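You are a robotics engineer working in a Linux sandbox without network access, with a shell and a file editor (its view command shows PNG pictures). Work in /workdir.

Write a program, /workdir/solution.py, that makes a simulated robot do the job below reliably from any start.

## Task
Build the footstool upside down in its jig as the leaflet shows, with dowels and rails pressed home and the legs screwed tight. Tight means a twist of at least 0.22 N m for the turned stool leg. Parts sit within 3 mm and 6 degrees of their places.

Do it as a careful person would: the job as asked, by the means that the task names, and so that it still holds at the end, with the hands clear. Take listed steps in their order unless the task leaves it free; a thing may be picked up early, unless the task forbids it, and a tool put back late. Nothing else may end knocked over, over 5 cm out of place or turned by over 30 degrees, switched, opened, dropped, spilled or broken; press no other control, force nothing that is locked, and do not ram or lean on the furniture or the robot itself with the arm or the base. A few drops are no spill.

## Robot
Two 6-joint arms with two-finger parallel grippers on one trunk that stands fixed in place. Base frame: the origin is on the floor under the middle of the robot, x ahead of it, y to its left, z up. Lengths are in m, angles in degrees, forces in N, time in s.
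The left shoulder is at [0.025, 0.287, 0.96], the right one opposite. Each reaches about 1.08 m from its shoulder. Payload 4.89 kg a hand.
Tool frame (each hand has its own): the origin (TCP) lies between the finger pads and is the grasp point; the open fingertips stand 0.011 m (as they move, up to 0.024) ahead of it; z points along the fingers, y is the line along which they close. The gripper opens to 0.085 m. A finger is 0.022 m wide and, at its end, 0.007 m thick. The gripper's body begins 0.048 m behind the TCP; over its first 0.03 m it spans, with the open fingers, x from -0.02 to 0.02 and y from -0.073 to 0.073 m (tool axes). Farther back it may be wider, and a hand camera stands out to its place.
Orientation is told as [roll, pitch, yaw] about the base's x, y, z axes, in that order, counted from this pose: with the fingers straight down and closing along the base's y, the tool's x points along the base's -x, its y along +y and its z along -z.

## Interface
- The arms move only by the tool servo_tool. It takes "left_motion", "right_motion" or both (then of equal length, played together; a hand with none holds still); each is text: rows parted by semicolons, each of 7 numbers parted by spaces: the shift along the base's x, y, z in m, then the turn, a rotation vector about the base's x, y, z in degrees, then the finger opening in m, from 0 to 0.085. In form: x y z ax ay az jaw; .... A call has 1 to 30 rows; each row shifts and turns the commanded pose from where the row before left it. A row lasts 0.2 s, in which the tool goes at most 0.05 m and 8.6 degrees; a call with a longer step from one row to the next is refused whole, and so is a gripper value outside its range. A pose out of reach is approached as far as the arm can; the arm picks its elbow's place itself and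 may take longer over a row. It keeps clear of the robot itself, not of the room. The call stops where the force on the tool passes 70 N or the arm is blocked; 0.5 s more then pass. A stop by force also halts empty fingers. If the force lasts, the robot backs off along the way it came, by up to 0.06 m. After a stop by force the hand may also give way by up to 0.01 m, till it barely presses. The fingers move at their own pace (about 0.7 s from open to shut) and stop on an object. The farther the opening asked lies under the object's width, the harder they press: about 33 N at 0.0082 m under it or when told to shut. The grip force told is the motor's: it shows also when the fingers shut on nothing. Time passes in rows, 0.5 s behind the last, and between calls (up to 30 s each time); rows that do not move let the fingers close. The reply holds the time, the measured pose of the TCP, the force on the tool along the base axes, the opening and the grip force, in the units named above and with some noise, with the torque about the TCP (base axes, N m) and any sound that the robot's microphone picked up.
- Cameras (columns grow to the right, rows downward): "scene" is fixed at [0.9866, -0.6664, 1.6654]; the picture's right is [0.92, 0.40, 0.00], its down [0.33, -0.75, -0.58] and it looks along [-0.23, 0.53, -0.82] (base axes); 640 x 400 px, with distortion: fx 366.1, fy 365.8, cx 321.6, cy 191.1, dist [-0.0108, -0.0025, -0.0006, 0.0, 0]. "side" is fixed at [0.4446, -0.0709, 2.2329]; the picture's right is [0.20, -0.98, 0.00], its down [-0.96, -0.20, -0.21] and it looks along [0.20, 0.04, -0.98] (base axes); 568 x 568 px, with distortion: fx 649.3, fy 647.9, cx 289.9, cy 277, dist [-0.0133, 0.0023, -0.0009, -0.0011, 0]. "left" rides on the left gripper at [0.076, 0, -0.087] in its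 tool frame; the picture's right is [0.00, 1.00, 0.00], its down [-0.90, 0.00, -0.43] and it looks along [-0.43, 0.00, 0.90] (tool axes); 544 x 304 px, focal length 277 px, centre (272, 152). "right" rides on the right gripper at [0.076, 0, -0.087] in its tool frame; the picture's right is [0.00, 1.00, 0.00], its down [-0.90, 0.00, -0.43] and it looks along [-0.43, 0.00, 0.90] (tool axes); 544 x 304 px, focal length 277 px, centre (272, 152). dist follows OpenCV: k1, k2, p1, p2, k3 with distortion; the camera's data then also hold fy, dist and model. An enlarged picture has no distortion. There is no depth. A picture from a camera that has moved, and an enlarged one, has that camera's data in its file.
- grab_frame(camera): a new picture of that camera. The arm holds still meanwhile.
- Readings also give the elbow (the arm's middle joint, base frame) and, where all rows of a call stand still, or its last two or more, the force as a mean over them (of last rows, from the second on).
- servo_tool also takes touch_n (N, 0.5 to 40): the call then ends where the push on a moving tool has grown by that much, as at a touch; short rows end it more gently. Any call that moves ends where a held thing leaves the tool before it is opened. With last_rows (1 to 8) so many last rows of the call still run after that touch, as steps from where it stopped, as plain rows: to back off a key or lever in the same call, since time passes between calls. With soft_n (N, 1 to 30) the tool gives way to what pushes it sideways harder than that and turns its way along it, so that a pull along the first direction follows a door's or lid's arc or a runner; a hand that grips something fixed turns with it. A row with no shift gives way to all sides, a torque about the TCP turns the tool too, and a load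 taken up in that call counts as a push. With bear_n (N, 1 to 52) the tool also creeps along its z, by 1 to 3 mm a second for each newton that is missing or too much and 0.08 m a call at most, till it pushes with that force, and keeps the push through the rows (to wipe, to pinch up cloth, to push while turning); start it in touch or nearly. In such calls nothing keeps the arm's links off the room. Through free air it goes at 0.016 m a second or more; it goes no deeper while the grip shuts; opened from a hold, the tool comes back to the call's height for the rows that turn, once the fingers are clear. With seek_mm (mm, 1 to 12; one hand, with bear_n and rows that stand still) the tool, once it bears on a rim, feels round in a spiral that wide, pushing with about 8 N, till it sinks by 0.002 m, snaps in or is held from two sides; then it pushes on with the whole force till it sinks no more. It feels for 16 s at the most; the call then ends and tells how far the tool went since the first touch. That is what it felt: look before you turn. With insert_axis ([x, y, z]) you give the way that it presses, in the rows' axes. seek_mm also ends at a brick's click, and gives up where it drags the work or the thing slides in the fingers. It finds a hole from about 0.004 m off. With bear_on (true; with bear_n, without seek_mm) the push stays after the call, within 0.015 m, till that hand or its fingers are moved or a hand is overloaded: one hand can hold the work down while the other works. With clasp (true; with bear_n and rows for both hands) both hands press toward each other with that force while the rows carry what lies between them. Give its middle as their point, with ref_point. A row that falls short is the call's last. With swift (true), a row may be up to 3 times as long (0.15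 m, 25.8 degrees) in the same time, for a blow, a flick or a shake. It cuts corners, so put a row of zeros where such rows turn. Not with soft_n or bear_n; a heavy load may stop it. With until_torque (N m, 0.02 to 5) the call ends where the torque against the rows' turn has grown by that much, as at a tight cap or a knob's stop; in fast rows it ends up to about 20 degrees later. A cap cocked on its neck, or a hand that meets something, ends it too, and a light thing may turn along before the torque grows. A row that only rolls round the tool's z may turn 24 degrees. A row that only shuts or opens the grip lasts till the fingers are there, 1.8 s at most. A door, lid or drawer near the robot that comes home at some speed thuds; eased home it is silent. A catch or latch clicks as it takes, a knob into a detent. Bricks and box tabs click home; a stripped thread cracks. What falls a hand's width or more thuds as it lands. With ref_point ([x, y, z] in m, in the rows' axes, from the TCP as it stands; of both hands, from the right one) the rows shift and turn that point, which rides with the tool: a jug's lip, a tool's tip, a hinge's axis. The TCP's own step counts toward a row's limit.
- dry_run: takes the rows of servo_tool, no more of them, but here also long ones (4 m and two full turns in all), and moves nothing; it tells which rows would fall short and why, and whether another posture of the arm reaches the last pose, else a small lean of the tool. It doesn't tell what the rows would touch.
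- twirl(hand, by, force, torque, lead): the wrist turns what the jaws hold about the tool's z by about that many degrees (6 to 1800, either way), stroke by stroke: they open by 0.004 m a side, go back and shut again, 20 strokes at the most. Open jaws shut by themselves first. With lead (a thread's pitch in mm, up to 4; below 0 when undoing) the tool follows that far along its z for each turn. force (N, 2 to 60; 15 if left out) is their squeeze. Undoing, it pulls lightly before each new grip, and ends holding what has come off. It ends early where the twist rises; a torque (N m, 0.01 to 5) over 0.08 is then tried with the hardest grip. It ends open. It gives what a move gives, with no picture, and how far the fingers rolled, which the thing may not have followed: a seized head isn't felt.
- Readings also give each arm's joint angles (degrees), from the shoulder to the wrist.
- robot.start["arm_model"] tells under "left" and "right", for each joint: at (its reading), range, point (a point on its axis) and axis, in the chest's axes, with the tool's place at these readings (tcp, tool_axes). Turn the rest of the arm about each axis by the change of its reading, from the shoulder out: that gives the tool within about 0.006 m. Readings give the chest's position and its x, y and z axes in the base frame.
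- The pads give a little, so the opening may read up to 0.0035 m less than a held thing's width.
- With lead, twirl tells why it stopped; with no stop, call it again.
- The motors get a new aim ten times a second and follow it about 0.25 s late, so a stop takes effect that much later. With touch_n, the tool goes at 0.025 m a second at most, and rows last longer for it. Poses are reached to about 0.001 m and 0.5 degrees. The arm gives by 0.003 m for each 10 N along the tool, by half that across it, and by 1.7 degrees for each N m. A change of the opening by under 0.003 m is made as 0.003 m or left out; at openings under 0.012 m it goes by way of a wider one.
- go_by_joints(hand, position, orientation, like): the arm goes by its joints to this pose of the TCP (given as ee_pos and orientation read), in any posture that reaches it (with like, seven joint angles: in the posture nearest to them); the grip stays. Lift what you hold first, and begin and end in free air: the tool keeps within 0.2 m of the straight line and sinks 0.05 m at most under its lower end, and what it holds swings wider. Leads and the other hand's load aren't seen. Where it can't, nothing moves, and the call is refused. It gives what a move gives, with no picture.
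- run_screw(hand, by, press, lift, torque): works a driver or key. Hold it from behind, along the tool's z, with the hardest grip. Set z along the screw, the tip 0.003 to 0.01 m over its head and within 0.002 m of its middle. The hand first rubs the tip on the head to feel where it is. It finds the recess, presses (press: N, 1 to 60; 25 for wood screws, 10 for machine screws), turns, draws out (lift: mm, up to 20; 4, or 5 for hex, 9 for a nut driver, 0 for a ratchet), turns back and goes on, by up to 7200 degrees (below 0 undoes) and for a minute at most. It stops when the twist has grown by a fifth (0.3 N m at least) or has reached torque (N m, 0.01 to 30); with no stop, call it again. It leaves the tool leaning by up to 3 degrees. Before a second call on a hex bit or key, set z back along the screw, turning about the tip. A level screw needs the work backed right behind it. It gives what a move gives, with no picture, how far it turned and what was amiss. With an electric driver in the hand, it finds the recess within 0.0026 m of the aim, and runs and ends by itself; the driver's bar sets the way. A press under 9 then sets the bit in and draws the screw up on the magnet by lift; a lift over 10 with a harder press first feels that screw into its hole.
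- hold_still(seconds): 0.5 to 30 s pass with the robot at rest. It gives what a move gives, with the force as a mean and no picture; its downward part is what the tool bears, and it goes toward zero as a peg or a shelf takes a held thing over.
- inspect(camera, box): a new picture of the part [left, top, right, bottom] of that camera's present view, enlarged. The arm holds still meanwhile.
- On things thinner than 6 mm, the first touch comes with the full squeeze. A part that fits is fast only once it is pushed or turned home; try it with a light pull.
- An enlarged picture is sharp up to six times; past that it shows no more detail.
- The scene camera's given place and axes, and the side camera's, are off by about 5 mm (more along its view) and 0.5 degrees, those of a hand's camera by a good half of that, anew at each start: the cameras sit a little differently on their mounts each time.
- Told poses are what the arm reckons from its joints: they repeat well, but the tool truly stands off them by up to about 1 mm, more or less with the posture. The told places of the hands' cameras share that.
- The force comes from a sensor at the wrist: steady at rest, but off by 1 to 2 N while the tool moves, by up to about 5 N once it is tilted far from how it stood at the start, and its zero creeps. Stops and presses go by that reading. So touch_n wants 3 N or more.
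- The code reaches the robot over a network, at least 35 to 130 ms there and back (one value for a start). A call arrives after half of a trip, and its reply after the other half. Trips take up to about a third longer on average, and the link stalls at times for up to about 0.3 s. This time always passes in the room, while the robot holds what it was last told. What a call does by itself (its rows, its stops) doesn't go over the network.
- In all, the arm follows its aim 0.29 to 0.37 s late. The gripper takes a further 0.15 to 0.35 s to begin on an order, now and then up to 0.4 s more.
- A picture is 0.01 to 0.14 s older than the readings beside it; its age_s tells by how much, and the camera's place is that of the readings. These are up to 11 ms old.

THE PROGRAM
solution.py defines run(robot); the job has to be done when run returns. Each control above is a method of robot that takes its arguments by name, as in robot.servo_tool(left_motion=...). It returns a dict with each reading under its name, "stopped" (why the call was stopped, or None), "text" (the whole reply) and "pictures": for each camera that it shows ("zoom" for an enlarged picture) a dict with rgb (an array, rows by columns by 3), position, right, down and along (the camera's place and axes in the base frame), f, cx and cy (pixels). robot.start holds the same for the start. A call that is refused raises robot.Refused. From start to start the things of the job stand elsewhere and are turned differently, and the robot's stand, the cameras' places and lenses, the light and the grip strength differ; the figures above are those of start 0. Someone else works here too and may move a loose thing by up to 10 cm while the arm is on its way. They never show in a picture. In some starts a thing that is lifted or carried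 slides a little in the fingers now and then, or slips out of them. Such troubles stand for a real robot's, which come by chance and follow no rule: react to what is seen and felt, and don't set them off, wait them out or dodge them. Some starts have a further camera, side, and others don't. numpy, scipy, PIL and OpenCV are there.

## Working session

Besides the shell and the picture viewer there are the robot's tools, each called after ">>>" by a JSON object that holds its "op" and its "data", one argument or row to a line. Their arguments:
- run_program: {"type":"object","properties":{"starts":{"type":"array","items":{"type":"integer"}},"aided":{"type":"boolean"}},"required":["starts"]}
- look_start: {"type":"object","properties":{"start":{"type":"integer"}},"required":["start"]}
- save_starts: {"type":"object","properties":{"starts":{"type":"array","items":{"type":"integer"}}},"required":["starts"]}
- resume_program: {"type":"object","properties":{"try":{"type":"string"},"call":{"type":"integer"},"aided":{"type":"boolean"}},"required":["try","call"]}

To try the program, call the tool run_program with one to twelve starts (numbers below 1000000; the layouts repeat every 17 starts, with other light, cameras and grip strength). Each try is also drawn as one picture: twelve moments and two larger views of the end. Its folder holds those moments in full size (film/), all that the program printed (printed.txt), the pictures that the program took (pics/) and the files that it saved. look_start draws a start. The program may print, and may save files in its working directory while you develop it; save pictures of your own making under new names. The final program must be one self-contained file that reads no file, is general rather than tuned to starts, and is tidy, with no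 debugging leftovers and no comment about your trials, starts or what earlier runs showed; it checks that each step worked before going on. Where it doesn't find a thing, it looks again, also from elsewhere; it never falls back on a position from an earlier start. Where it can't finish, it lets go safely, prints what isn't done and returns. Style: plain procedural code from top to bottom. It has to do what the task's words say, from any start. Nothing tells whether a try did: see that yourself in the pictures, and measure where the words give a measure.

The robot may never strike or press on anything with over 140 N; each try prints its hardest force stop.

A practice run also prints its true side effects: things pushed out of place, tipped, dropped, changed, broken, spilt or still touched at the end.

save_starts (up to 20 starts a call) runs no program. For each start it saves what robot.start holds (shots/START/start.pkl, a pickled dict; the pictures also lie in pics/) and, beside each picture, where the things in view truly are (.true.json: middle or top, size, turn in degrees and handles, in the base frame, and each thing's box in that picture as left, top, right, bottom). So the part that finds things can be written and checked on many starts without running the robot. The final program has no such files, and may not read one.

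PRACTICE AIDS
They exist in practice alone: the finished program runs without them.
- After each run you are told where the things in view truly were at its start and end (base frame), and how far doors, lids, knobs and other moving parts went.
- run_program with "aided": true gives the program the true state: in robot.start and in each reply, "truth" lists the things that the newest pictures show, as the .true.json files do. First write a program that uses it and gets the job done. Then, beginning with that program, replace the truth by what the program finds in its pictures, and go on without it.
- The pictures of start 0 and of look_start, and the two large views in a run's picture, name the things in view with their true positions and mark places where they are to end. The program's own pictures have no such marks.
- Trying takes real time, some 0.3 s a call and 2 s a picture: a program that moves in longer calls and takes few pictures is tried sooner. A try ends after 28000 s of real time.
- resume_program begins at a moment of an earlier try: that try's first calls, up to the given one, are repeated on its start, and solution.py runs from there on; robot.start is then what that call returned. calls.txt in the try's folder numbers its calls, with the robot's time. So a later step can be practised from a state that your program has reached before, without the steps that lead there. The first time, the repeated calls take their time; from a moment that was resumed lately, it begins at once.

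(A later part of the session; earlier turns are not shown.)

```bash
cd /workdir; ls runs/026_start118 runs/026_start118/film; cat > dev/ends.py <<'EOF'
"""ends.py RUN start.. : the last scene moment of each try, side by side"""
import sys,glob,cv2,numpy as np
ims=[]
for s in sys.argv[2:]:
    f=sorted(glob.glob(f'/workdir/runs/{sys.argv[1]}_start{s}/film/*'))
    im=cv2.imread(f'/workdir/runs/{sys.argv[1]}_start{s}/film.png')[600:1000,0:640]
    g=[x for x in f if 'scene' in x] or f
    im=cv2.imread(g[-1]); im=cv2.resize(im,(640,400)); cv2.putText(im,s,(8,28),0,1,(0,255,255),2); ims.append(im)
while len(ims)%2: ims.append(np.zeros_like(ims[0]))
cv2.imwrite('/workdir/v/ends.png',np.vstack([np.hstack(ims[k:k+2]) for k in range(0,len(ims),2)]))
EOF
python dev/ends.py 026 118 111 109 107 105
```

```text
runs/026_start118:
calls.txt
film
film.png
pics
printed.txt
solution.py

runs/026_start118/film:
00_0s.png
01_56s.png
02_114s.png
03_196s.png
04_321s.png
05_499s.png
06_702s.png
07_974s.png
08_1200s.png
09_1478s.png
10_1729s.png
11_2078s.png
```

View /workdir/v/ends.png

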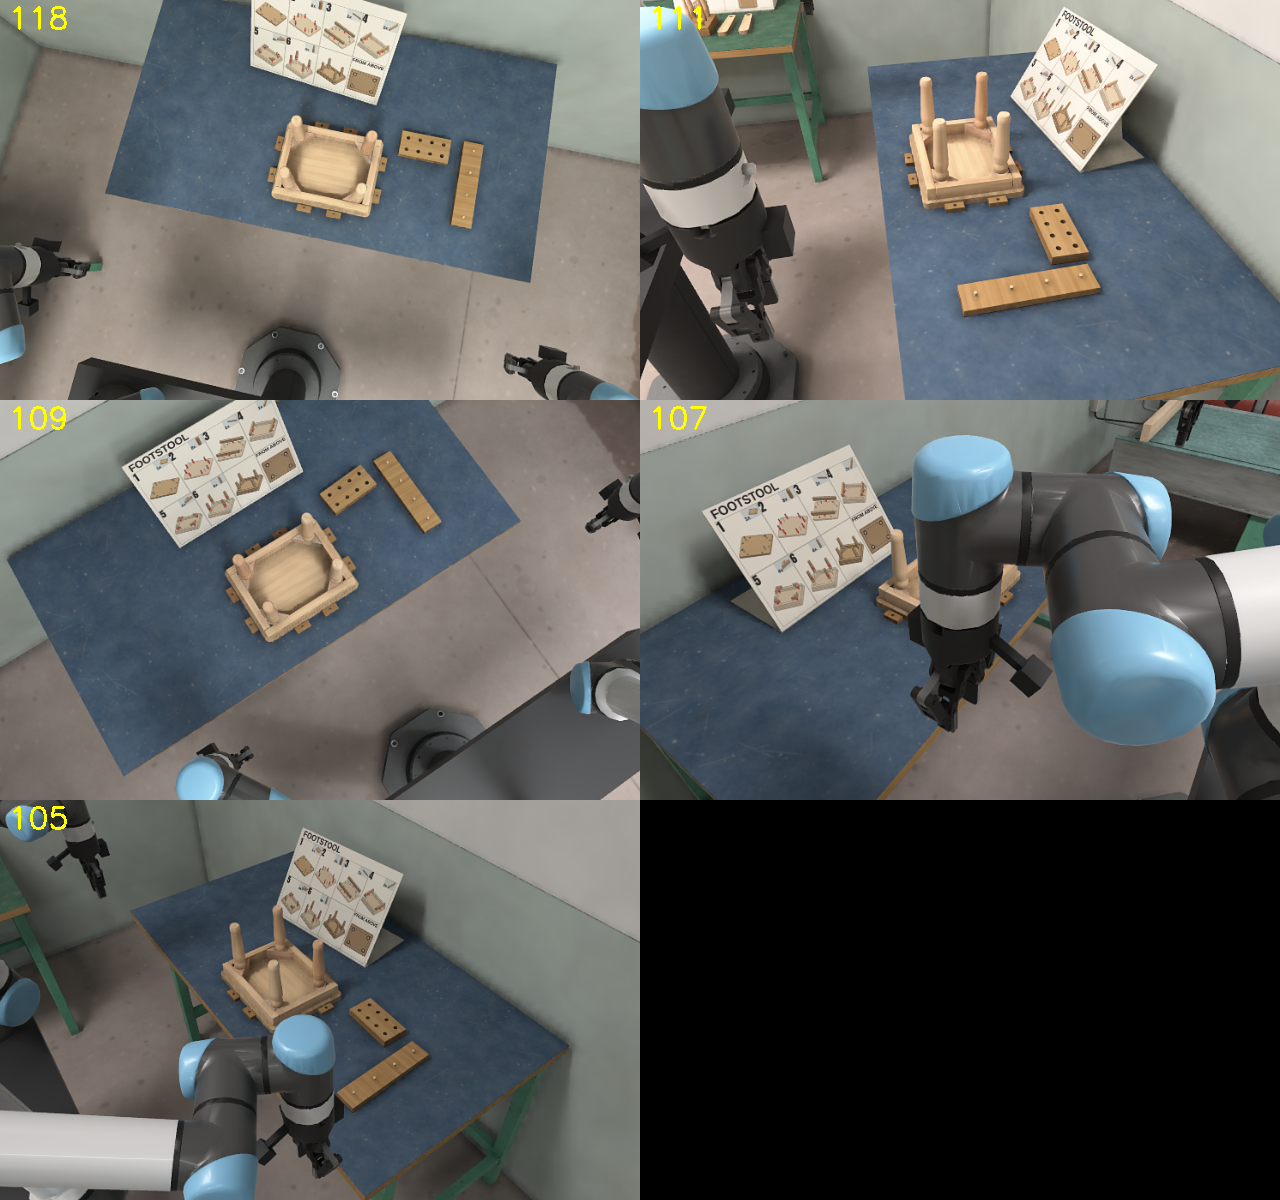

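View /workdir/runs/026_start105/film.png

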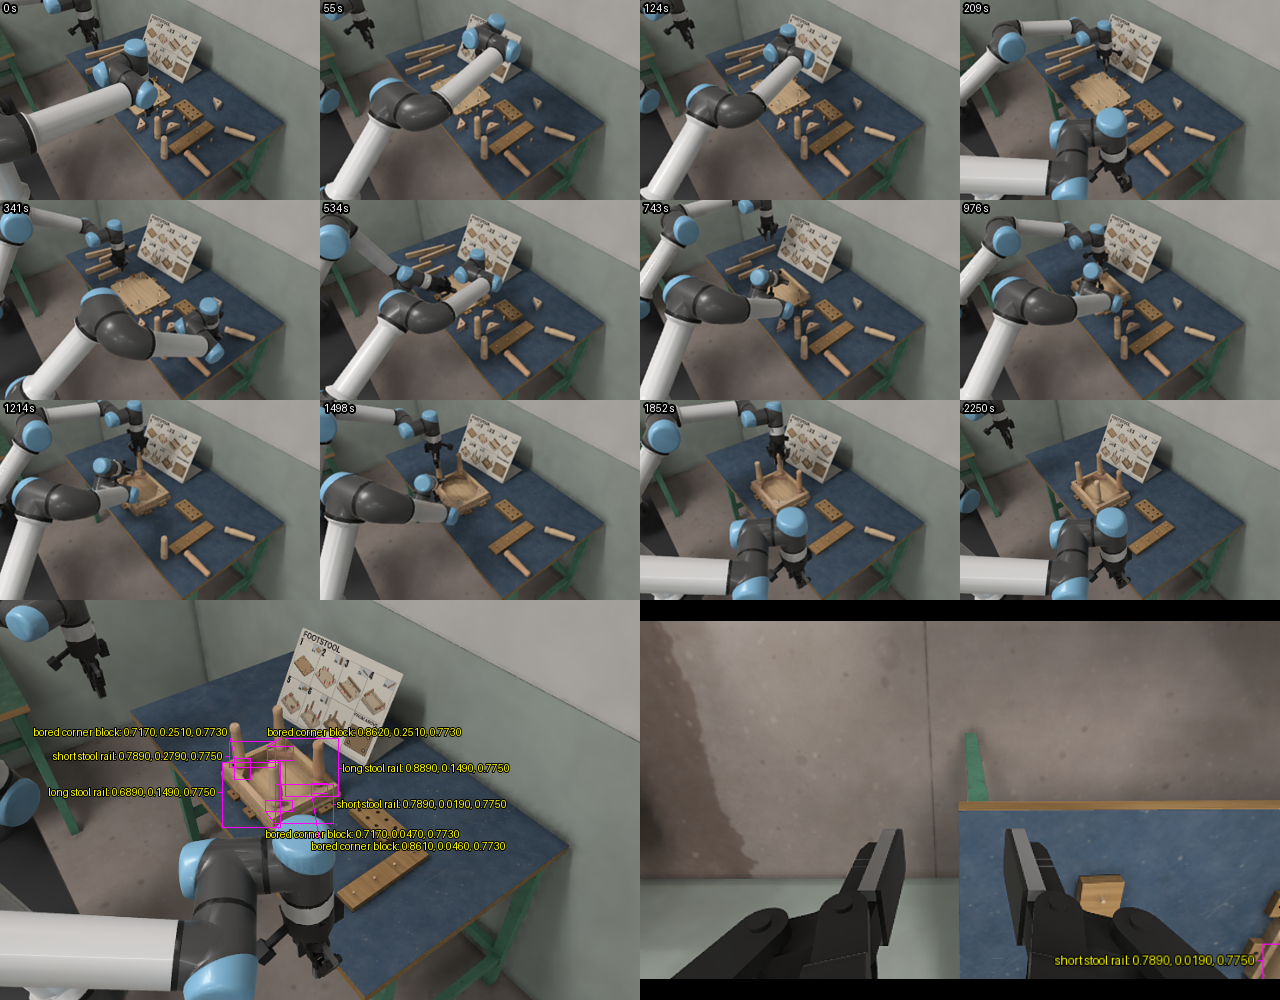

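```bash
cd /workdir; ls runs/026_start107/pics | tail -8; ls runs/026_start105/pics | grep png | tail -40 | tr '\n' ' '; cat > dev/mont.py <<'EOF'
import sys,cv2,numpy as np,os
ims=[]
for f in sys.argv[1:]:
    im=cv2.resize(cv2.imread(f),(426,238)); cv2.putText(im,os.path.basename(f),(5,18),0,0.55,(0,255,255),2); ims.append(im)
while len(ims)%3: ims.append(np.zeros_like(ims[0]))
cv2.imwrite('/workdir/v/m.png',np.vstack([np.hstack(ims[k:k+3]) for k in range(0,len(ims),3)]))
EOF
python dev/mont.py $(ls runs/026_start107/pics/*.png | sort -V | tail -3) $(ls runs/026_start105/pics/*.png | sort -V | tail -36 | awk 'NR%2==1')
```

```text
950_right.json
950_right.png
951_zoom.json
951_zoom.png
955_left.json
955_left.png
999_left.json
999_left.png
798_zoom.png 801_right.png 802_zoom.png 805_right.png 806_zoom.png 812_left.png 869_left.png 870_zoom.png 873_right.png 883_right.png 884_zoom.png 895_left.png 897_left.png 899_left.png 901_left.png 903_right.png 913_right.png 914_zoom.png 917_right.png 918_zoom.png 929_left.png 931_left.png 933_left.png 936_left.png 938_right.png 952_left.png 956_right.png 958_right.png 960_right.png 962_right.png 967_left.png 976_left.png 977_zoom.png 980_left.png 981_zoom.png 984_left.png 985_zoom.png 988_left.png 989_zoom.png 994_right.png 
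```

View /workdir/v/m.png

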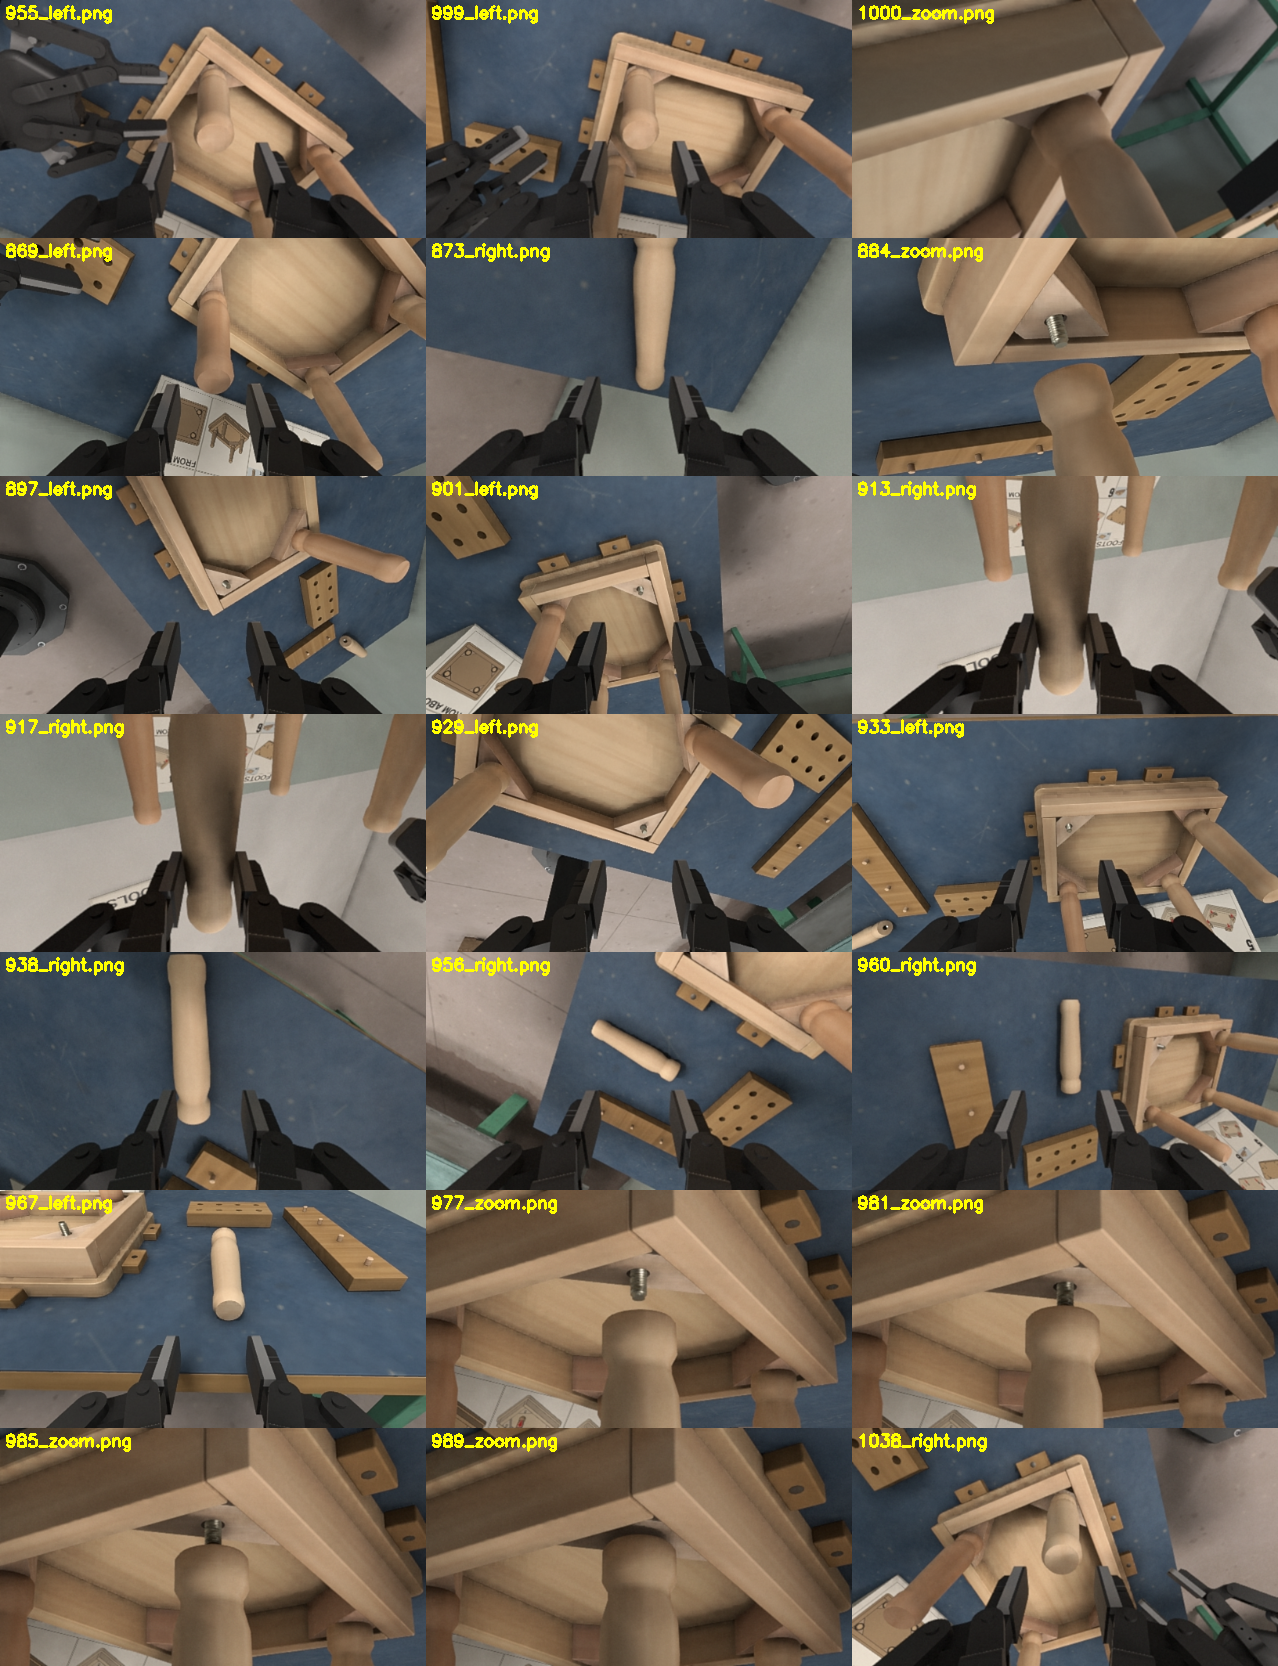

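```bash
cd /workdir; cmp solution.py data/final_026.py && echo same
```

```text
same
```

>>> {"op": "run_program", "data": {
  "starts": [102,103,104,106,108,110,112,113,114,115,116,117]
}}

```text
start 102: the program ran to its end; ended at 2026 s after 920 calls; force stops 0; side effects: none; picture: runs/027_start102/film.png
truly, at the start (base frame, m): bored corner block middle [0.696, -0.213, 0.756], turned -109.0 degrees; bored corner block middle [0.826, -0.496, 0.756], turned 15.0 degrees; bored corner block middle [0.825, -0.207, 0.756], turned -57.0 degrees; bored corner block middle [0.819, -0.302, 0.756], turned 3.0 degrees; fluted dowel middle [0.674, -0.41, 0.755], turned 54.0 degrees; fluted dowel middle [0.647, -0.135, 0.755], turned -28.0 degrees; fluted dowel middle [0.981, -0.067, 0.755], turned 131.0 degrees; fluted dowel middle [0.643, -0.181, 0.755], turned -101.0 degrees; fluted dowel middle [0.858, -0.346, 0.755], turned 30.0 degrees; fluted dowel middle [0.967, -0.474, 0.755], turned -118.0 degrees; fluted dowel middle [0.735, -0.293, 0.755], turned -112.0 degrees; fluted dowel middle [0.687, -0.494, 0.755], turned -7.0 degrees; long stool rail middle [0.83, 0.389, 0.757], turned -174.0 degrees; long stool rail middle [0.808, 0.328, 0.757], turned -1.0 degrees; short stool rail middle [0.767, 0.22, 0.757], turned -95.0 degrees; short stool rail middle [0.848, 0.275, 0.757], turned -95.0 degrees
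truly, at the end (base frame, m): bored corner block middle [0.863, -0.104, 0.773], turned -135.0 degrees; bored corner block middle [0.719, -0.103, 0.773], turned 134.0 degrees; bored corner block middle [0.863, 0.101, 0.773], turned -45.0 degrees; bored corner block middle [0.718, 0.102, 0.773], turned 45.0 degrees; fluted dowel middle [0.751, 0.129, 0.761], turned 99.0 degrees; fluted dowel middle [0.831, 0.129, 0.761], turned -26.0 degrees; fluted dowel middle [0.75, -0.131, 0.761], turned 148.0 degrees; fluted dowel middle [0.891, 0.069, 0.761], turned -85.0 degrees; fluted dowel middle [0.69, -0.07, 0.761], turned 46.0 degrees; fluted dowel middle [0.691, 0.07, 0.761], turned -71.0 degrees; fluted dowel middle [0.89, -0.071, 0.761], turned -95.0 degrees; fluted dowel middle [0.83, -0.131, 0.761], turned 23.0 degrees; long stool rail middle [0.891, -0.001, 0.775], turned -90.0 degrees; long stool rail middle [0.691, 0.0, 0.775], turned -90.0 degrees; short stool rail middle [0.791, 0.129, 0.775], turned -90.0 degrees; short stool rail middle [0.79, -0.131, 0.775], turned -90.0 degrees
Looking again: something has been moved.
Looking again: the dowel does not go home.
Looking again: a long rail slipped out of the fingers.
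A leg is tight, with a twist of 0.38 N m.
A leg is tight, with a twist of 0.38 N m.
A leg is tight, with a twist of 0.42 N m.
A leg is tight, with a twist of 0.36 N m.
The footstool is built.

start 103: the program ran to its end; ended at 2126 s after 926 calls; force stops 0; side effects: none; picture: runs/027_start103/film.png
truly, at the start (base frame, m): bored corner block middle [0.617, -0.091, 0.756], turned -112.0 degrees; bored corner block middle [0.652, -0.261, 0.756], turned -24.0 degrees; bored corner block middle [0.804, -0.246, 0.756], turned 63.0 degrees; bored corner block middle [0.987, -0.129, 0.756], turned 91.0 degrees; fluted dowel middle [0.68, -0.191, 0.755], turned 36.0 degrees; fluted dowel middle [1.005, -0.446, 0.755], turned 44.0 degrees; fluted dowel middle [0.833, -0.479, 0.755], turned -26.0 degrees; fluted dowel middle [0.977, -0.061, 0.755], turned 167.0 degrees; fluted dowel middle [0.981, -0.361, 0.755], turned -134.0 degrees; fluted dowel middle [0.933, -0.362, 0.755], turned 116.0 degrees; fluted dowel middle [0.983, -0.193, 0.755], turned 161.0 degrees; fluted dowel middle [0.723, -0.198, 0.755], turned -132.0 degrees; long stool rail middle [0.869, 0.455, 0.757], turned 151.0 degrees; long stool rail middle [0.748, 0.336, 0.757], turned -175.0 degrees; short stool rail middle [0.834, 0.211, 0.757], turned -70.0 degrees; short stool rail middle [0.851, 0.287, 0.757], turned -90.0 degrees
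truly, at the end (base frame, m): bored corner block middle [0.861, 0.103, 0.773], turned -44.0 degrees; bored corner block middle [0.861, -0.101, 0.773], turned -133.0 degrees; bored corner block middle [0.718, 0.102, 0.773], turned 45.0 degrees; bored corner block middle [0.718, -0.102, 0.773], turned 136.0 degrees; fluted dowel middle [0.889, 0.07, 0.761], turned 49.0 degrees; fluted dowel middle [0.75, -0.13, 0.761], turned 61.0 degrees; fluted dowel middle [0.749, 0.13, 0.761], turned 18.0 degrees; fluted dowel middle [0.689, -0.07, 0.761], turned -16.0 degrees; fluted dowel middle [0.83, -0.13, 0.761], turned -118.0 degrees; fluted dowel middle [0.689, 0.07, 0.761], turned 131.0 degrees; fluted dowel middle [0.889, -0.07, 0.761], turned 162.0 degrees; fluted dowel middle [0.829, 0.13, 0.761], turned -116.0 degrees; long stool rail middle [0.689, 0.0, 0.775], turned 90.0 degrees; long stool rail middle [0.889, 0.0, 0.775], turned -90.0 degrees; short stool rail middle [0.79, -0.13, 0.775], turned -90.0 degrees; short stool rail middle [0.789, 0.13, 0.775], turned -90.0 degrees
Looking again: a dowel slipped out of the fingers.
Looking again: a long rail slipped out of the fingers.
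Looking again: the fingers did not close on the long rail.
Looking again: a leg slipped out of the fingers.
A leg is tight, with a twist of 0.38 N m.
A leg is tight, with a twist of 0.34 N m.
A leg is tight, with a twist of 0.34 N m.
A leg is tight, with a twist of 0.37 N m.
The footstool is built.

start 104: the program ran to its end; ended at 1899 s after 861 calls; force stops 0; side effects: none; picture: runs/027_start104/film.png
truly, at the start (base frame, m): bored corner block middle [0.684, -0.511, 0.756], turned 107.0 degrees; bored corner block middle [0.663, -0.262, 0.756], turned -29.0 degrees; bored corner block middle [0.775, -0.244, 0.756], turned -10.0 degrees; bored corner block middle [0.778, -0.333, 0.756], turned 177.0 degrees; fluted dowel middle [0.646, -0.143, 0.755], turned 66.0 degrees; fluted dowel middle [0.877, -0.519, 0.755], turned 1.0 degrees; fluted dowel middle [0.983, -0.454, 0.755], turned 21.0 degrees; fluted dowel middle [0.635, -0.205, 0.755], turned 95.0 degrees; fluted dowel middle [0.981, -0.347, 0.755], turned 13.0 degrees; fluted dowel middle [0.804, -0.182, 0.755], turned 75.0 degrees; fluted dowel middle [0.93, -0.509, 0.755], turned 81.0 degrees; fluted dowel middle [0.735, -0.5, 0.755], turned -148.0 degrees; long stool rail middle [0.765, 0.516, 0.757], turned 170.0 degrees; long stool rail middle [0.8, 0.368, 0.757], turned 171.0 degrees; short stool rail middle [0.99, 0.022, 0.757], turned 177.0 degrees; short stool rail middle [0.861, 0.291, 0.757], turned -83.0 degrees
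truly, at the end (base frame, m): bored corner block middle [0.863, -0.103, 0.773], turned -135.0 degrees; bored corner block middle [0.719, -0.103, 0.773], turned 135.0 degrees; bored corner block middle [0.719, 0.101, 0.773], turned 45.0 degrees; bored corner block middle [0.863, 0.101, 0.773], turned -45.0 degrees; fluted dowel middle [0.751, -0.131, 0.761], turned 83.0 degrees; fluted dowel middle [0.751, 0.129, 0.761], turned 46.0 degrees; fluted dowel middle [0.831, -0.131, 0.761], turned 35.0 degrees; fluted dowel middle [0.691, -0.071, 0.761], turned 97.0 degrees; fluted dowel middle [0.831, 0.129, 0.761], turned 46.0 degrees; fluted dowel middle [0.891, 0.069, 0.761], turned 91.0 degrees; fluted dowel middle [0.891, -0.071, 0.761], turned 108.0 degrees; fluted dowel middle [0.691, 0.069, 0.761], turned -102.0 degrees; long stool rail middle [0.691, -0.001, 0.775], turned 90.0 degrees; long stool rail middle [0.891, -0.001, 0.775], turned 90.0 degrees; short stool rail middle [0.791, 0.129, 0.775], turned 90.0 degrees; short stool rail middle [0.791, -0.131, 0.775], turned -90.0 degrees
A leg is tight, with a twist of 0.38 N m.
A leg is tight, with a twist of 0.36 N m.
A leg is tight, with a twist of 0.40 N m.
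A leg is tight, with a twist of 0.34 N m.
The footstool is built.

start 106: the program ran to its end; ended at 2056 s after 922 calls; force stops 0; side effects: none; picture: runs/027_start106/film.png
truly, at the start (base frame, m): bored corner block middle [0.683, -0.228, 0.756], turned 159.0 degrees; bored corner block middle [0.667, -0.398, 0.756], turned 70.0 degrees; bored corner block middle [0.787, -0.217, 0.756], turned 122.0 degrees; bored corner block middle [0.839, -0.301, 0.756], turned 1.0 degrees; fluted dowel middle [1.033, -0.393, 0.755], turned -125.0 degrees; fluted dowel middle [1.024, -0.277, 0.755], turned 119.0 degrees; fluted dowel middle [0.985, -0.506, 0.755], turned -129.0 degrees; fluted dowel middle [0.684, -0.279, 0.755], turned 123.0 degrees; fluted dowel middle [0.725, -0.39, 0.755], turned 174.0 degrees; fluted dowel middle [0.844, -0.212, 0.755], turned 144.0 degrees; fluted dowel middle [0.835, -0.348, 0.755], turned 32.0 degrees; fluted dowel middle [0.828, -0.517, 0.755], turned 103.0 degrees; long stool rail middle [0.877, 0.358, 0.757], turned -171.0 degrees; long stool rail middle [0.948, 0.488, 0.757], turned -28.0 degrees; short stool rail middle [0.92, 0.224, 0.757], turned -90.0 degrees; short stool rail middle [0.957, 0.296, 0.757], turned 87.0 degrees
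truly, at the end (base frame, m): bored corner block middle [0.767, -0.103, 0.773], turned 135.0 degrees; bored corner block middle [0.911, 0.101, 0.773], turned -46.0 degrees; bored corner block middle [0.767, 0.102, 0.773], turned 45.0 degrees; bored corner block middle [0.912, -0.103, 0.773], turned -135.0 degrees; fluted dowel middle [0.879, 0.129, 0.761], turned -94.0 degrees; fluted dowel middle [0.739, 0.069, 0.761], turned 148.0 degrees; fluted dowel middle [0.739, -0.071, 0.761], turned -91.0 degrees; fluted dowel middle [0.939, 0.069, 0.761], turned 169.0 degrees; fluted dowel middle [0.879, -0.131, 0.761], turned -171.0 degrees; fluted dowel middle [0.799, 0.129, 0.761], turned 18.0 degrees; fluted dowel middle [0.799, -0.131, 0.761], turned 164.0 degrees; long stool rail middle [0.739, -0.001, 0.775], turned 90.0 degrees; long stool rail middle [0.939, -0.001, 0.775], turned -90.0 degrees; short stool rail middle [0.839, -0.131, 0.775], turned -90.0 degrees; short stool rail middle [0.839, 0.129, 0.775], turned 90.0 degrees; turned stool leg middle [0.769, -0.101, 0.864], turned 165.0 degrees
A leg is tight, with a twist of 0.45 N m.
A leg is tight, with a twist of 0.50 N m.
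A leg is tight, with a twist of 0.46 N m.
A leg is tight, with a twist of 0.50 N m.
The footstool is built.

start 108: the program ran to its end; ended at 2110 s after 901 calls; force stops 0; side effects: none; picture: runs/027_start108/film.png
truly, at the start (base frame, m): bored corner block middle [0.677, -0.115, 0.756], turned -158.0 degrees; bored corner block middle [0.619, -0.22, 0.756], turned -55.0 degrees; bored corner block middle [0.794, -0.396, 0.756], turned -91.0 degrees; bored corner block middle [0.793, -0.147, 0.756], turned -136.0 degrees; fluted dowel middle [0.946, -0.009, 0.755], turned -2.0 degrees; fluted dowel middle [0.807, -0.045, 0.755], turned 29.0 degrees; fluted dowel middle [0.864, -0.184, 0.755], turned -39.0 degrees; fluted dowel middle [0.887, -0.366, 0.755], turned -102.0 degrees; fluted dowel middle [0.946, 0.169, 0.755], turned 60.0 degrees; fluted dowel middle [0.9, -0.319, 0.755], turned -69.0 degrees; fluted dowel middle [0.784, -0.078, 0.755], turned 164.0 degrees; fluted dowel middle [0.678, -0.295, 0.755], turned 144.0 degrees; long stool rail middle [0.918, 0.575, 0.757], turned 13.0 degrees; long stool rail middle [0.813, 0.485, 0.757], turned 177.0 degrees; short stool rail middle [0.768, 0.383, 0.757], turned -94.0 degrees; short stool rail middle [0.86, 0.43, 0.757], turned -94.0 degrees
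truly, at the end (base frame, m): bored corner block middle [0.719, 0.251, 0.773], turned 45.0 degrees; bored corner block middle [0.863, 0.251, 0.773], turned -45.0 degrees; bored corner block middle [0.863, 0.047, 0.773], turned -136.0 degrees; bored corner block middle [0.719, 0.047, 0.773], turned 136.0 degrees; fluted dowel middle [0.691, 0.079, 0.761], turned 1.0 degrees; fluted dowel middle [0.831, 0.279, 0.761], turned 65.0 degrees; fluted dowel middle [0.751, 0.019, 0.761], turned -25.0 degrees; fluted dowel middle [0.691, 0.219, 0.761], turned -57.0 degrees; fluted dowel middle [0.751, 0.279, 0.761], turned 30.0 degrees; fluted dowel middle [0.831, 0.019, 0.761], turned -71.0 degrees; fluted dowel middle [0.891, 0.219, 0.761], turned -180.0 degrees; fluted dowel middle [0.891, 0.079, 0.761], turned -169.0 degrees; long stool rail middle [0.891, 0.149, 0.776], turned -90.0 degrees; long stool rail middle [0.691, 0.149, 0.775], turned 90.0 degrees; short stool rail middle [0.791, 0.279, 0.775], turned -90.0 degrees; short stool rail middle [0.791, 0.019, 0.775], turned -90.0 degrees
A leg is tight, with a twist of 0.35 N m.
A leg is tight, with a twist of 0.32 N m.
A leg is tight, with a twist of 0.33 N m.
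A leg is tight, with a twist of 0.38 N m.
The footstool is built.

start 110: the program ran to its end; ended at 2068 s after 954 calls; force stops 0; side effects: none; picture: runs/027_start110/film.png
truly, at the start (base frame, m): bored corner block middle [0.617, -0.032, 0.756], turned 118.0 degrees; bored corner block middle [0.656, -0.194, 0.756], turned -162.0 degrees; bored corner block middle [1.031, -0.067, 0.756], turned 152.0 degrees; bored corner block middle [0.781, -0.152, 0.756], turned 22.0 degrees; fluted dowel middle [0.71, -0.086, 0.755], turned 156.0 degrees; fluted dowel middle [0.911, -0.412, 0.755], turned -45.0 degrees; fluted dowel middle [0.821, -0.069, 0.767], turned -118.0 degrees; fluted dowel middle [0.928, -0.375, 0.755], turned -41.0 degrees; fluted dowel middle [0.866, -0.271, 0.755], turned -85.0 degrees; fluted dowel middle [1.006, -0.15, 0.755], turned 166.0 degrees; fluted dowel middle [0.941, -0.049, 0.755], turned -8.0 degrees; fluted dowel middle [0.859, -0.111, 0.755], turned 18.0 degrees; long stool rail middle [0.86, 0.587, 0.757], turned 1.0 degrees; long stool rail middle [0.743, 0.466, 0.757], turned 7.0 degrees; short stool rail middle [0.997, 0.084, 0.757], turned 176.0 degrees; short stool rail middle [0.827, 0.403, 0.757], turned -91.0 degrees
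truly, at the end (base frame, m): bored corner block middle [0.863, 0.201, 0.773], turned -47.0 degrees; bored corner block middle [0.863, -0.003, 0.773], turned -135.0 degrees; bored corner block middle [0.719, -0.003, 0.773], turned 135.0 degrees; bored corner block middle [0.718, 0.202, 0.773], turned 45.0 degrees; fluted dowel middle [0.751, 0.229, 0.761], turned 2.0 degrees; fluted dowel middle [0.831, 0.229, 0.761], turned 73.0 degrees; fluted dowel middle [0.691, 0.169, 0.761], turned -26.0 degrees; fluted dowel middle [0.831, -0.031, 0.761], turned -82.0 degrees; fluted dowel middle [0.751, -0.031, 0.761], turned 136.0 degrees; fluted dowel middle [0.891, 0.029, 0.761], turned 9.0 degrees; fluted dowel middle [0.691, 0.029, 0.761], turned 34.0 degrees; long stool rail middle [0.891, 0.099, 0.775], turned -90.0 degrees; long stool rail middle [0.691, 0.099, 0.775], turned -90.0 degrees; short stool rail middle [0.791, 0.229, 0.775], turned -90.0 degrees; short stool rail middle [0.791, -0.031, 0.775], turned -90.0 degrees; turned stool leg middle [0.861, -0.001, 0.864], turned 107.0 degrees
Looking again: a dowel slipped out of the fingers.
Looking again: something has been moved.
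A leg is tight, with a twist of 0.42 N m.
A leg is tight, with a twist of 0.33 N m.
A leg is tight, with a twist of 0.48 N m.
A leg is tight, with a twist of 0.35 N m.
The footstool is built.

start 112: the program ran to its end; ended at 1952 s after 847 calls; force stops 0; side effects: none; picture: runs/027_start112/film.png
truly, at the start (base frame, m): bored corner block middle [0.609, -0.153, 0.756], turned 39.0 degrees; bored corner block middle [0.738, -0.402, 0.756], turned 174.0 degrees; bored corner block middle [0.809, -0.315, 0.756], turned 157.0 degrees; bored corner block middle [0.677, -0.296, 0.756], turned -79.0 degrees; fluted dowel middle [0.729, -0.241, 0.755], turned 8.0 degrees; fluted dowel middle [0.939, 0.011, 0.755], turned 66.0 degrees; fluted dowel middle [0.958, -0.104, 0.755], turned 153.0 degrees; fluted dowel middle [0.639, -0.514, 0.755], turned -123.0 degrees; fluted dowel middle [0.66, -0.376, 0.755], turned -103.0 degrees; fluted dowel middle [0.94, -0.236, 0.755], turned 176.0 degrees; fluted dowel middle [0.979, -0.443, 0.755], turned -150.0 degrees; fluted dowel middle [0.686, -0.549, 0.755], turned -114.0 degrees; long stool rail middle [0.795, 0.398, 0.757], turned -179.0 degrees; long stool rail middle [0.8, 0.292, 0.757], turned 6.0 degrees; short stool rail middle [0.87, 0.157, 0.757], turned -110.0 degrees; short stool rail middle [0.835, 0.23, 0.757], turned -91.0 degrees
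truly, at the end (base frame, m): bored corner block middle [0.862, 0.051, 0.773], turned -45.0 degrees; bored corner block middle [0.717, -0.153, 0.773], turned 135.0 degrees; bored corner block middle [0.862, -0.154, 0.773], turned -135.0 degrees; bored corner block middle [0.718, 0.051, 0.773], turned 45.0 degrees; fluted dowel middle [0.83, 0.079, 0.761], turned 36.0 degrees; fluted dowel middle [0.689, -0.12, 0.761], turned 48.0 degrees; fluted dowel middle [0.89, 0.019, 0.761], turned -175.0 degrees; fluted dowel middle [0.829, -0.181, 0.761], turned -91.0 degrees; fluted dowel middle [0.75, 0.079, 0.761], turned -71.0 degrees; fluted dowel middle [0.749, -0.181, 0.761], turned -170.0 degrees; fluted dowel middle [0.69, 0.02, 0.761], turned -119.0 degrees; fluted dowel middle [0.889, -0.121, 0.761], turned -82.0 degrees; long stool rail middle [0.889, -0.051, 0.775], turned 90.0 degrees; long stool rail middle [0.689, -0.05, 0.775], turned -90.0 degrees; short stool rail middle [0.789, -0.181, 0.775], turned -91.0 degrees; short stool rail middle [0.79, 0.079, 0.775], turned -90.0 degrees
Looking again: the fingers did not close on the short rail.
A leg is tight, with a twist of 0.38 N m.
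A leg is tight, with a twist of 0.35 N m.
A leg is tight, with a twist of 0.35 N m.
A leg is tight, with a twist of 0.39 N m.
The footstool is built.

start 113: the program ran to its end; ended at 1954 s after 859 calls; force stops 0; side effects: none; picture: runs/027_start113/film.png
truly, at the start (base frame, m): bored corner block middle [0.827, -0.521, 0.756], turned 70.0 degrees; bored corner block middle [0.595, -0.344, 0.756], turned 56.0 degrees; bored corner block middle [0.808, -0.303, 0.756], turned -167.0 degrees; bored corner block middle [0.68, -0.266, 0.756], turned 87.0 degrees; fluted dowel middle [0.873, -0.315, 0.745], turned -84.0 degrees; fluted dowel middle [0.626, -0.072, 0.755], turned 95.0 degrees; fluted dowel middle [0.63, -0.149, 0.755], turned -5.0 degrees; fluted dowel middle [0.647, -0.424, 0.755], turned 116.0 degrees; fluted dowel middle [0.722, -0.292, 0.755], turned -116.0 degrees; fluted dowel middle [0.628, -0.267, 0.755], turned 110.0 degrees; fluted dowel middle [1.029, -0.378, 0.755], turned 60.0 degrees; fluted dowel middle [0.829, -0.178, 0.755], turned -161.0 degrees; long stool rail middle [0.844, 0.378, 0.757], turned -13.0 degrees; long stool rail middle [0.846, 0.487, 0.757], turned 16.0 degrees; short stool rail middle [0.724, 0.242, 0.757], turned -70.0 degrees; short stool rail middle [0.911, 0.25, 0.757], turned -130.0 degrees
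truly, at the end (base frame, m): bored corner block middle [0.864, 0.1, 0.773], turned -46.0 degrees; bored corner block middle [0.717, -0.101, 0.773], turned 133.0 degrees; bored corner block middle [0.861, -0.104, 0.773], turned -136.0 degrees; bored corner block middle [0.719, 0.103, 0.773], turned 44.0 degrees; fluted dowel middle [0.748, -0.129, 0.761], turned 63.0 degrees; fluted dowel middle [0.832, 0.129, 0.761], turned 95.0 degrees; fluted dowel middle [0.891, 0.069, 0.761], turned 11.0 degrees; fluted dowel middle [0.828, -0.131, 0.761], turned 147.0 degrees; fluted dowel middle [0.752, 0.13, 0.761], turned -83.0 degrees; fluted dowel middle [0.889, -0.071, 0.761], turned 123.0 degrees; fluted dowel middle [0.689, -0.069, 0.761], turned 76.0 degrees; fluted dowel middle [0.691, 0.071, 0.761], turned -146.0 degrees; long stool rail middle [0.89, -0.001, 0.775], turned -91.0 degrees; long stool rail middle [0.69, 0.001, 0.775], turned -91.0 degrees; short stool rail middle [0.792, 0.13, 0.775], turned -91.0 degrees; short stool rail middle [0.788, -0.13, 0.775], turned -91.0 degrees
A leg is tight, with a twist of 0.39 N m.
A leg is tight, with a twist of 0.42 N m.
A leg is tight, with a twist of 0.40 N m.
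A leg is tight, with a twist of 0.34 N m.
The footstool is built.

start 114: the program ran to its end; ended at 1920 s after 894 calls; force stops 0; side effects: none; picture: runs/027_start114/film.png
truly, at the start (base frame, m): bored corner block middle [0.727, -0.331, 0.756], turned -110.0 degrees; bored corner block middle [0.623, -0.381, 0.756], turned 95.0 degrees; bored corner block middle [0.795, -0.544, 0.756], turned -160.0 degrees; bored corner block middle [1.009, -0.302, 0.756], turned 72.0 degrees; fluted dowel middle [0.657, -0.315, 0.755], turned -114.0 degrees; fluted dowel middle [0.646, -0.159, 0.755], turned 121.0 degrees; fluted dowel middle [0.645, -0.193, 0.755], turned 47.0 degrees; fluted dowel middle [0.85, -0.346, 0.755], turned 148.0 degrees; fluted dowel middle [0.948, 0.039, 0.755], turned -79.0 degrees; fluted dowel middle [0.875, -0.525, 0.755], turned 12.0 degrees; fluted dowel middle [0.947, -0.074, 0.755], turned 16.0 degrees; fluted dowel middle [0.959, -0.2, 0.755], turned -81.0 degrees; long stool rail middle [0.782, 0.33, 0.757], turned 1.0 degrees; long stool rail middle [0.776, 0.283, 0.757], turned -1.0 degrees; short stool rail middle [0.734, 0.428, 0.757], turned -87.0 degrees; short stool rail middle [0.847, 0.181, 0.757], turned 51.0 degrees
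truly, at the end (base frame, m): bored corner block middle [0.862, 0.051, 0.773], turned -46.0 degrees; bored corner block middle [0.718, 0.052, 0.773], turned 45.0 degrees; bored corner block middle [0.861, -0.153, 0.773], turned -135.0 degrees; bored corner block middle [0.717, -0.152, 0.773], turned 135.0 degrees; fluted dowel middle [0.829, -0.181, 0.761], turned -101.0 degrees; fluted dowel middle [0.75, 0.08, 0.761], turned 138.0 degrees; fluted dowel middle [0.83, 0.079, 0.761], turned 63.0 degrees; fluted dowel middle [0.689, 0.02, 0.761], turned -151.0 degrees; fluted dowel middle [0.749, -0.18, 0.761], turned -107.0 degrees; fluted dowel middle [0.889, -0.121, 0.761], turned 13.0 degrees; fluted dowel middle [0.689, -0.12, 0.761], turned 17.0 degrees; fluted dowel middle [0.889, 0.019, 0.761], turned -66.0 degrees; long stool rail middle [0.689, -0.05, 0.775], turned -90.0 degrees; long stool rail middle [0.889, -0.051, 0.775], turned -90.0 degrees; short stool rail middle [0.789, -0.181, 0.775], turned 90.0 degrees; short stool rail middle [0.79, 0.08, 0.775], turned 90.0 degrees
A leg is tight, with a twist of 0.34 N m.
A leg is tight, with a twist of 0.46 N m.
A leg is tight, with a twist of 0.36 N m.
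A leg is tight, with a twist of 0.42 N m.
The footstool is built.

start 115: the program ran to its end; ended at 1894 s after 864 calls; force stops 0; side effects: none; picture: runs/027_start115/film.png
truly, at the start (base frame, m): bored corner block middle [0.637, -0.316, 0.756], turned 159.0 degrees; bored corner block middle [0.854, -0.431, 0.756], turned 154.0 degrees; bored corner block middle [0.805, -0.11, 0.756], turned 57.0 degrees; bored corner block middle [0.808, -0.209, 0.756], turned -2.0 degrees; fluted dowel middle [0.596, -0.183, 0.755], turned 55.0 degrees; fluted dowel middle [0.633, -0.066, 0.755], turned -170.0 degrees; fluted dowel middle [0.806, -0.266, 0.755], turned 179.0 degrees; fluted dowel middle [0.864, -0.139, 0.755], turned -157.0 degrees; fluted dowel middle [0.739, -0.088, 0.755], turned -56.0 degrees; fluted dowel middle [0.935, -0.06, 0.755], turned 114.0 degrees; fluted dowel middle [0.949, -0.404, 0.755], turned 107.0 degrees; fluted dowel middle [0.887, -0.085, 0.755], turned 66.0 degrees; long stool rail middle [0.784, 0.559, 0.757], turned 17.0 degrees; long stool rail middle [0.836, 0.439, 0.757], turned -9.0 degrees; short stool rail middle [0.73, 0.32, 0.757], turned 93.0 degrees; short stool rail middle [0.817, 0.376, 0.757], turned -93.0 degrees
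truly, at the end (base frame, m): bored corner block middle [0.719, 0.202, 0.773], turned 45.0 degrees; bored corner block middle [0.716, -0.001, 0.773], turned 134.0 degrees; bored corner block middle [0.863, 0.202, 0.773], turned -45.0 degrees; bored corner block middle [0.86, -0.003, 0.773], turned -137.0 degrees; fluted dowel middle [0.689, 0.031, 0.761], turned 70.0 degrees; fluted dowel middle [0.69, 0.171, 0.761], turned 180.0 degrees; fluted dowel middle [0.829, -0.03, 0.761], turned -160.0 degrees; fluted dowel middle [0.889, 0.029, 0.761], turned 116.0 degrees; fluted dowel middle [0.751, 0.23, 0.761], turned 149.0 degrees; fluted dowel middle [0.749, -0.03, 0.761], turned 85.0 degrees; long stool rail middle [0.69, 0.101, 0.775], turned -90.0 degrees; long stool rail middle [0.89, 0.099, 0.775], turned -91.0 degrees; short stool rail middle [0.789, -0.03, 0.775], turned 89.0 degrees; short stool rail middle [0.791, 0.23, 0.775], turned -90.0 degrees; turned stool leg middle [0.861, 0.2, 0.864], turned 134.0 degrees; turned stool leg middle [0.859, -0.001, 0.864], turned 119.0 degrees
Looking again: a block slipped out of the fingers.
A leg is tight, with a twist of 0.38 N m.
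A leg is tight, with a twist of 0.48 N m.
A leg is tight, with a twist of 0.34 N m.
A leg is tight, with a twist of 0.45 N m.
The footstool is built.

start 116: the program ran to its end; ended at 2155 s after 950 calls; force stops 0; side effects: none; picture: runs/027_start116/film.png
truly, at the start (base frame, m): bored corner block middle [0.627, -0.346, 0.756], turned 13.0 degrees; bored corner block middle [0.668, -0.176, 0.756], turned -4.0 degrees; bored corner block middle [0.667, -0.266, 0.756], turned 21.0 degrees; bored corner block middle [0.804, -0.23, 0.756], turned 25.0 degrees; fluted dowel middle [0.69, -0.42, 0.755], turned 28.0 degrees; fluted dowel middle [0.807, -0.158, 0.755], turned 114.0 degrees; fluted dowel middle [0.86, -0.169, 0.755], turned 0.0 degrees; fluted dowel middle [0.811, -0.455, 0.755], turned -60.0 degrees; fluted dowel middle [0.9, -0.306, 0.755], turned -121.0 degrees; fluted dowel middle [0.983, -0.17, 0.755], turned -107.0 degrees; fluted dowel middle [0.874, -0.142, 0.755], turned -165.0 degrees; fluted dowel middle [0.923, -0.145, 0.755], turned 42.0 degrees; long stool rail middle [0.742, 0.559, 0.757], turned -139.0 degrees; long stool rail middle [0.825, 0.399, 0.757], turned 13.0 degrees; short stool rail middle [0.8, 0.264, 0.757], turned 79.0 degrees; short stool rail middle [0.858, 0.325, 0.757], turned 89.0 degrees
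truly, at the end (base frame, m): bored corner block middle [0.717, -0.053, 0.773], turned 135.0 degrees; bored corner block middle [0.862, 0.152, 0.773], turned -45.0 degrees; bored corner block middle [0.861, -0.052, 0.773], turned -135.0 degrees; bored corner block middle [0.717, 0.152, 0.773], turned 46.0 degrees; fluted dowel middle [0.75, 0.179, 0.761], turned 30.0 degrees; fluted dowel middle [0.89, 0.119, 0.761], turned 130.0 degrees; fluted dowel middle [0.83, -0.081, 0.761], turned 1.0 degrees; fluted dowel middle [0.89, -0.021, 0.761], turned -43.0 degrees; fluted dowel middle [0.75, -0.081, 0.761], turned -104.0 degrees; fluted dowel middle [0.83, 0.179, 0.761], turned -90.0 degrees; fluted dowel middle [0.69, 0.119, 0.761], turned -121.0 degrees; fluted dowel middle [0.69, -0.021, 0.761], turned -126.0 degrees; long stool rail middle [0.69, 0.049, 0.775], turned 90.0 degrees; long stool rail middle [0.89, 0.049, 0.775], turned 90.0 degrees; short stool rail middle [0.79, 0.179, 0.775], turned 90.0 degrees; short stool rail middle [0.79, -0.081, 0.775], turned 90.0 degrees
Looking again: a dowel slipped out of the fingers.
Looking again: a dowel slipped out of the fingers.
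Looking again: the fingers did not close on the block.
Looking again: a block slipped out of the fingers.
A leg is tight, with a twist of 0.54 N m.
A leg is tight, with a twist of 0.51 N m.
A leg is tight, with a twist of 0.56 N m.
A leg is tight, with a twist of 0.53 N m.
The footstool is built.

start 117: the program ran to its end; ended at 2165 s after 945 calls; force stops 0; side effects: none; picture: runs/027_start117/film.png
truly, at the start (base frame, m): bored corner block middle [0.645, -0.15, 0.756], turned 3.0 degrees; bored corner block middle [0.75, -0.27, 0.756], turned -103.0 degrees; bored corner block middle [1.071, -0.252, 0.756], turned 93.0 degrees; bored corner block middle [0.641, -0.403, 0.756], turned -70.0 degrees; fluted dowel middle [0.85, -0.425, 0.755], turned -177.0 degrees; fluted dowel middle [0.965, -0.167, 0.754], turned 96.0 degrees; fluted dowel middle [0.886, -0.312, 0.755], turned -14.0 degrees; fluted dowel middle [0.75, -0.197, 0.755], turned -6.0 degrees; fluted dowel middle [0.914, -0.314, 0.755], turned 59.0 degrees; fluted dowel middle [0.67, -0.288, 0.755], turned 4.0 degrees; fluted dowel middle [0.961, -0.117, 0.755], turned 116.0 degrees; fluted dowel middle [0.839, -0.127, 0.755], turned -85.0 degrees; long stool rail middle [0.88, 0.563, 0.757], turned 44.0 degrees; long stool rail middle [0.761, 0.377, 0.757], turned 2.0 degrees; short stool rail middle [0.82, 0.236, 0.757], turned -93.0 degrees; short stool rail middle [0.892, 0.295, 0.757], turned 86.0 degrees
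truly, at the end (base frame, m): bored corner block middle [0.862, 0.152, 0.773], turned -45.0 degrees; bored corner block middle [0.861, -0.052, 0.773], turned -135.0 degrees; bored corner block middle [0.717, -0.053, 0.773], turned 135.0 degrees; bored corner block middle [0.717, 0.151, 0.773], turned 45.0 degrees; fluted dowel middle [0.75, 0.179, 0.761], turned -145.0 degrees; fluted dowel middle [0.69, 0.12, 0.761], turned 2.0 degrees; fluted dowel middle [0.749, -0.081, 0.761], turned 75.0 degrees; fluted dowel middle [0.889, -0.021, 0.761], turned 131.0 degrees; fluted dowel middle [0.829, -0.081, 0.761], turned -87.0 degrees; long stool rail middle [0.689, 0.05, 0.775], turned 90.0 degrees; long stool rail middle [0.889, 0.049, 0.775], turned 90.0 degrees; short stool rail middle [0.79, 0.179, 0.775], turned -90.0 degrees; short stool rail middle [0.789, -0.081, 0.775], turned 90.0 degrees; turned stool leg middle [0.719, -0.051, 0.864], turned -78.0 degrees; turned stool leg middle [0.86, 0.15, 0.864], turned 149.0 degrees; turned stool leg middle [0.719, 0.15, 0.864], turned 112.0 degrees
Looking again: a dowel slipped out of the fingers.
Looking again: a dowel slipped out of the fingers.
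Looking again: a dowel slipped out of the fingers.
Looking again: a leg slipped out of the fingers.
A leg is tight, with a twist of 0.47 N m.
A leg is tight, with a twist of 0.44 N m.
A leg is tight, with a twist of 0.55 N m.
A leg is tight, with a twist of 0.47 N m.
The footstool is built.
```

```bash
cd /workdir && cmp solution.py data/final_026.py && echo same && wc -l solution.py && python dev/ends.py 027 102 103 104 106 108 110 && ls -la v/ends.png
```

```text
same
2050 solution.py
-rw-r--r-- 1 agent agent 1752857 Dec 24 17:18 v/ends.png
```

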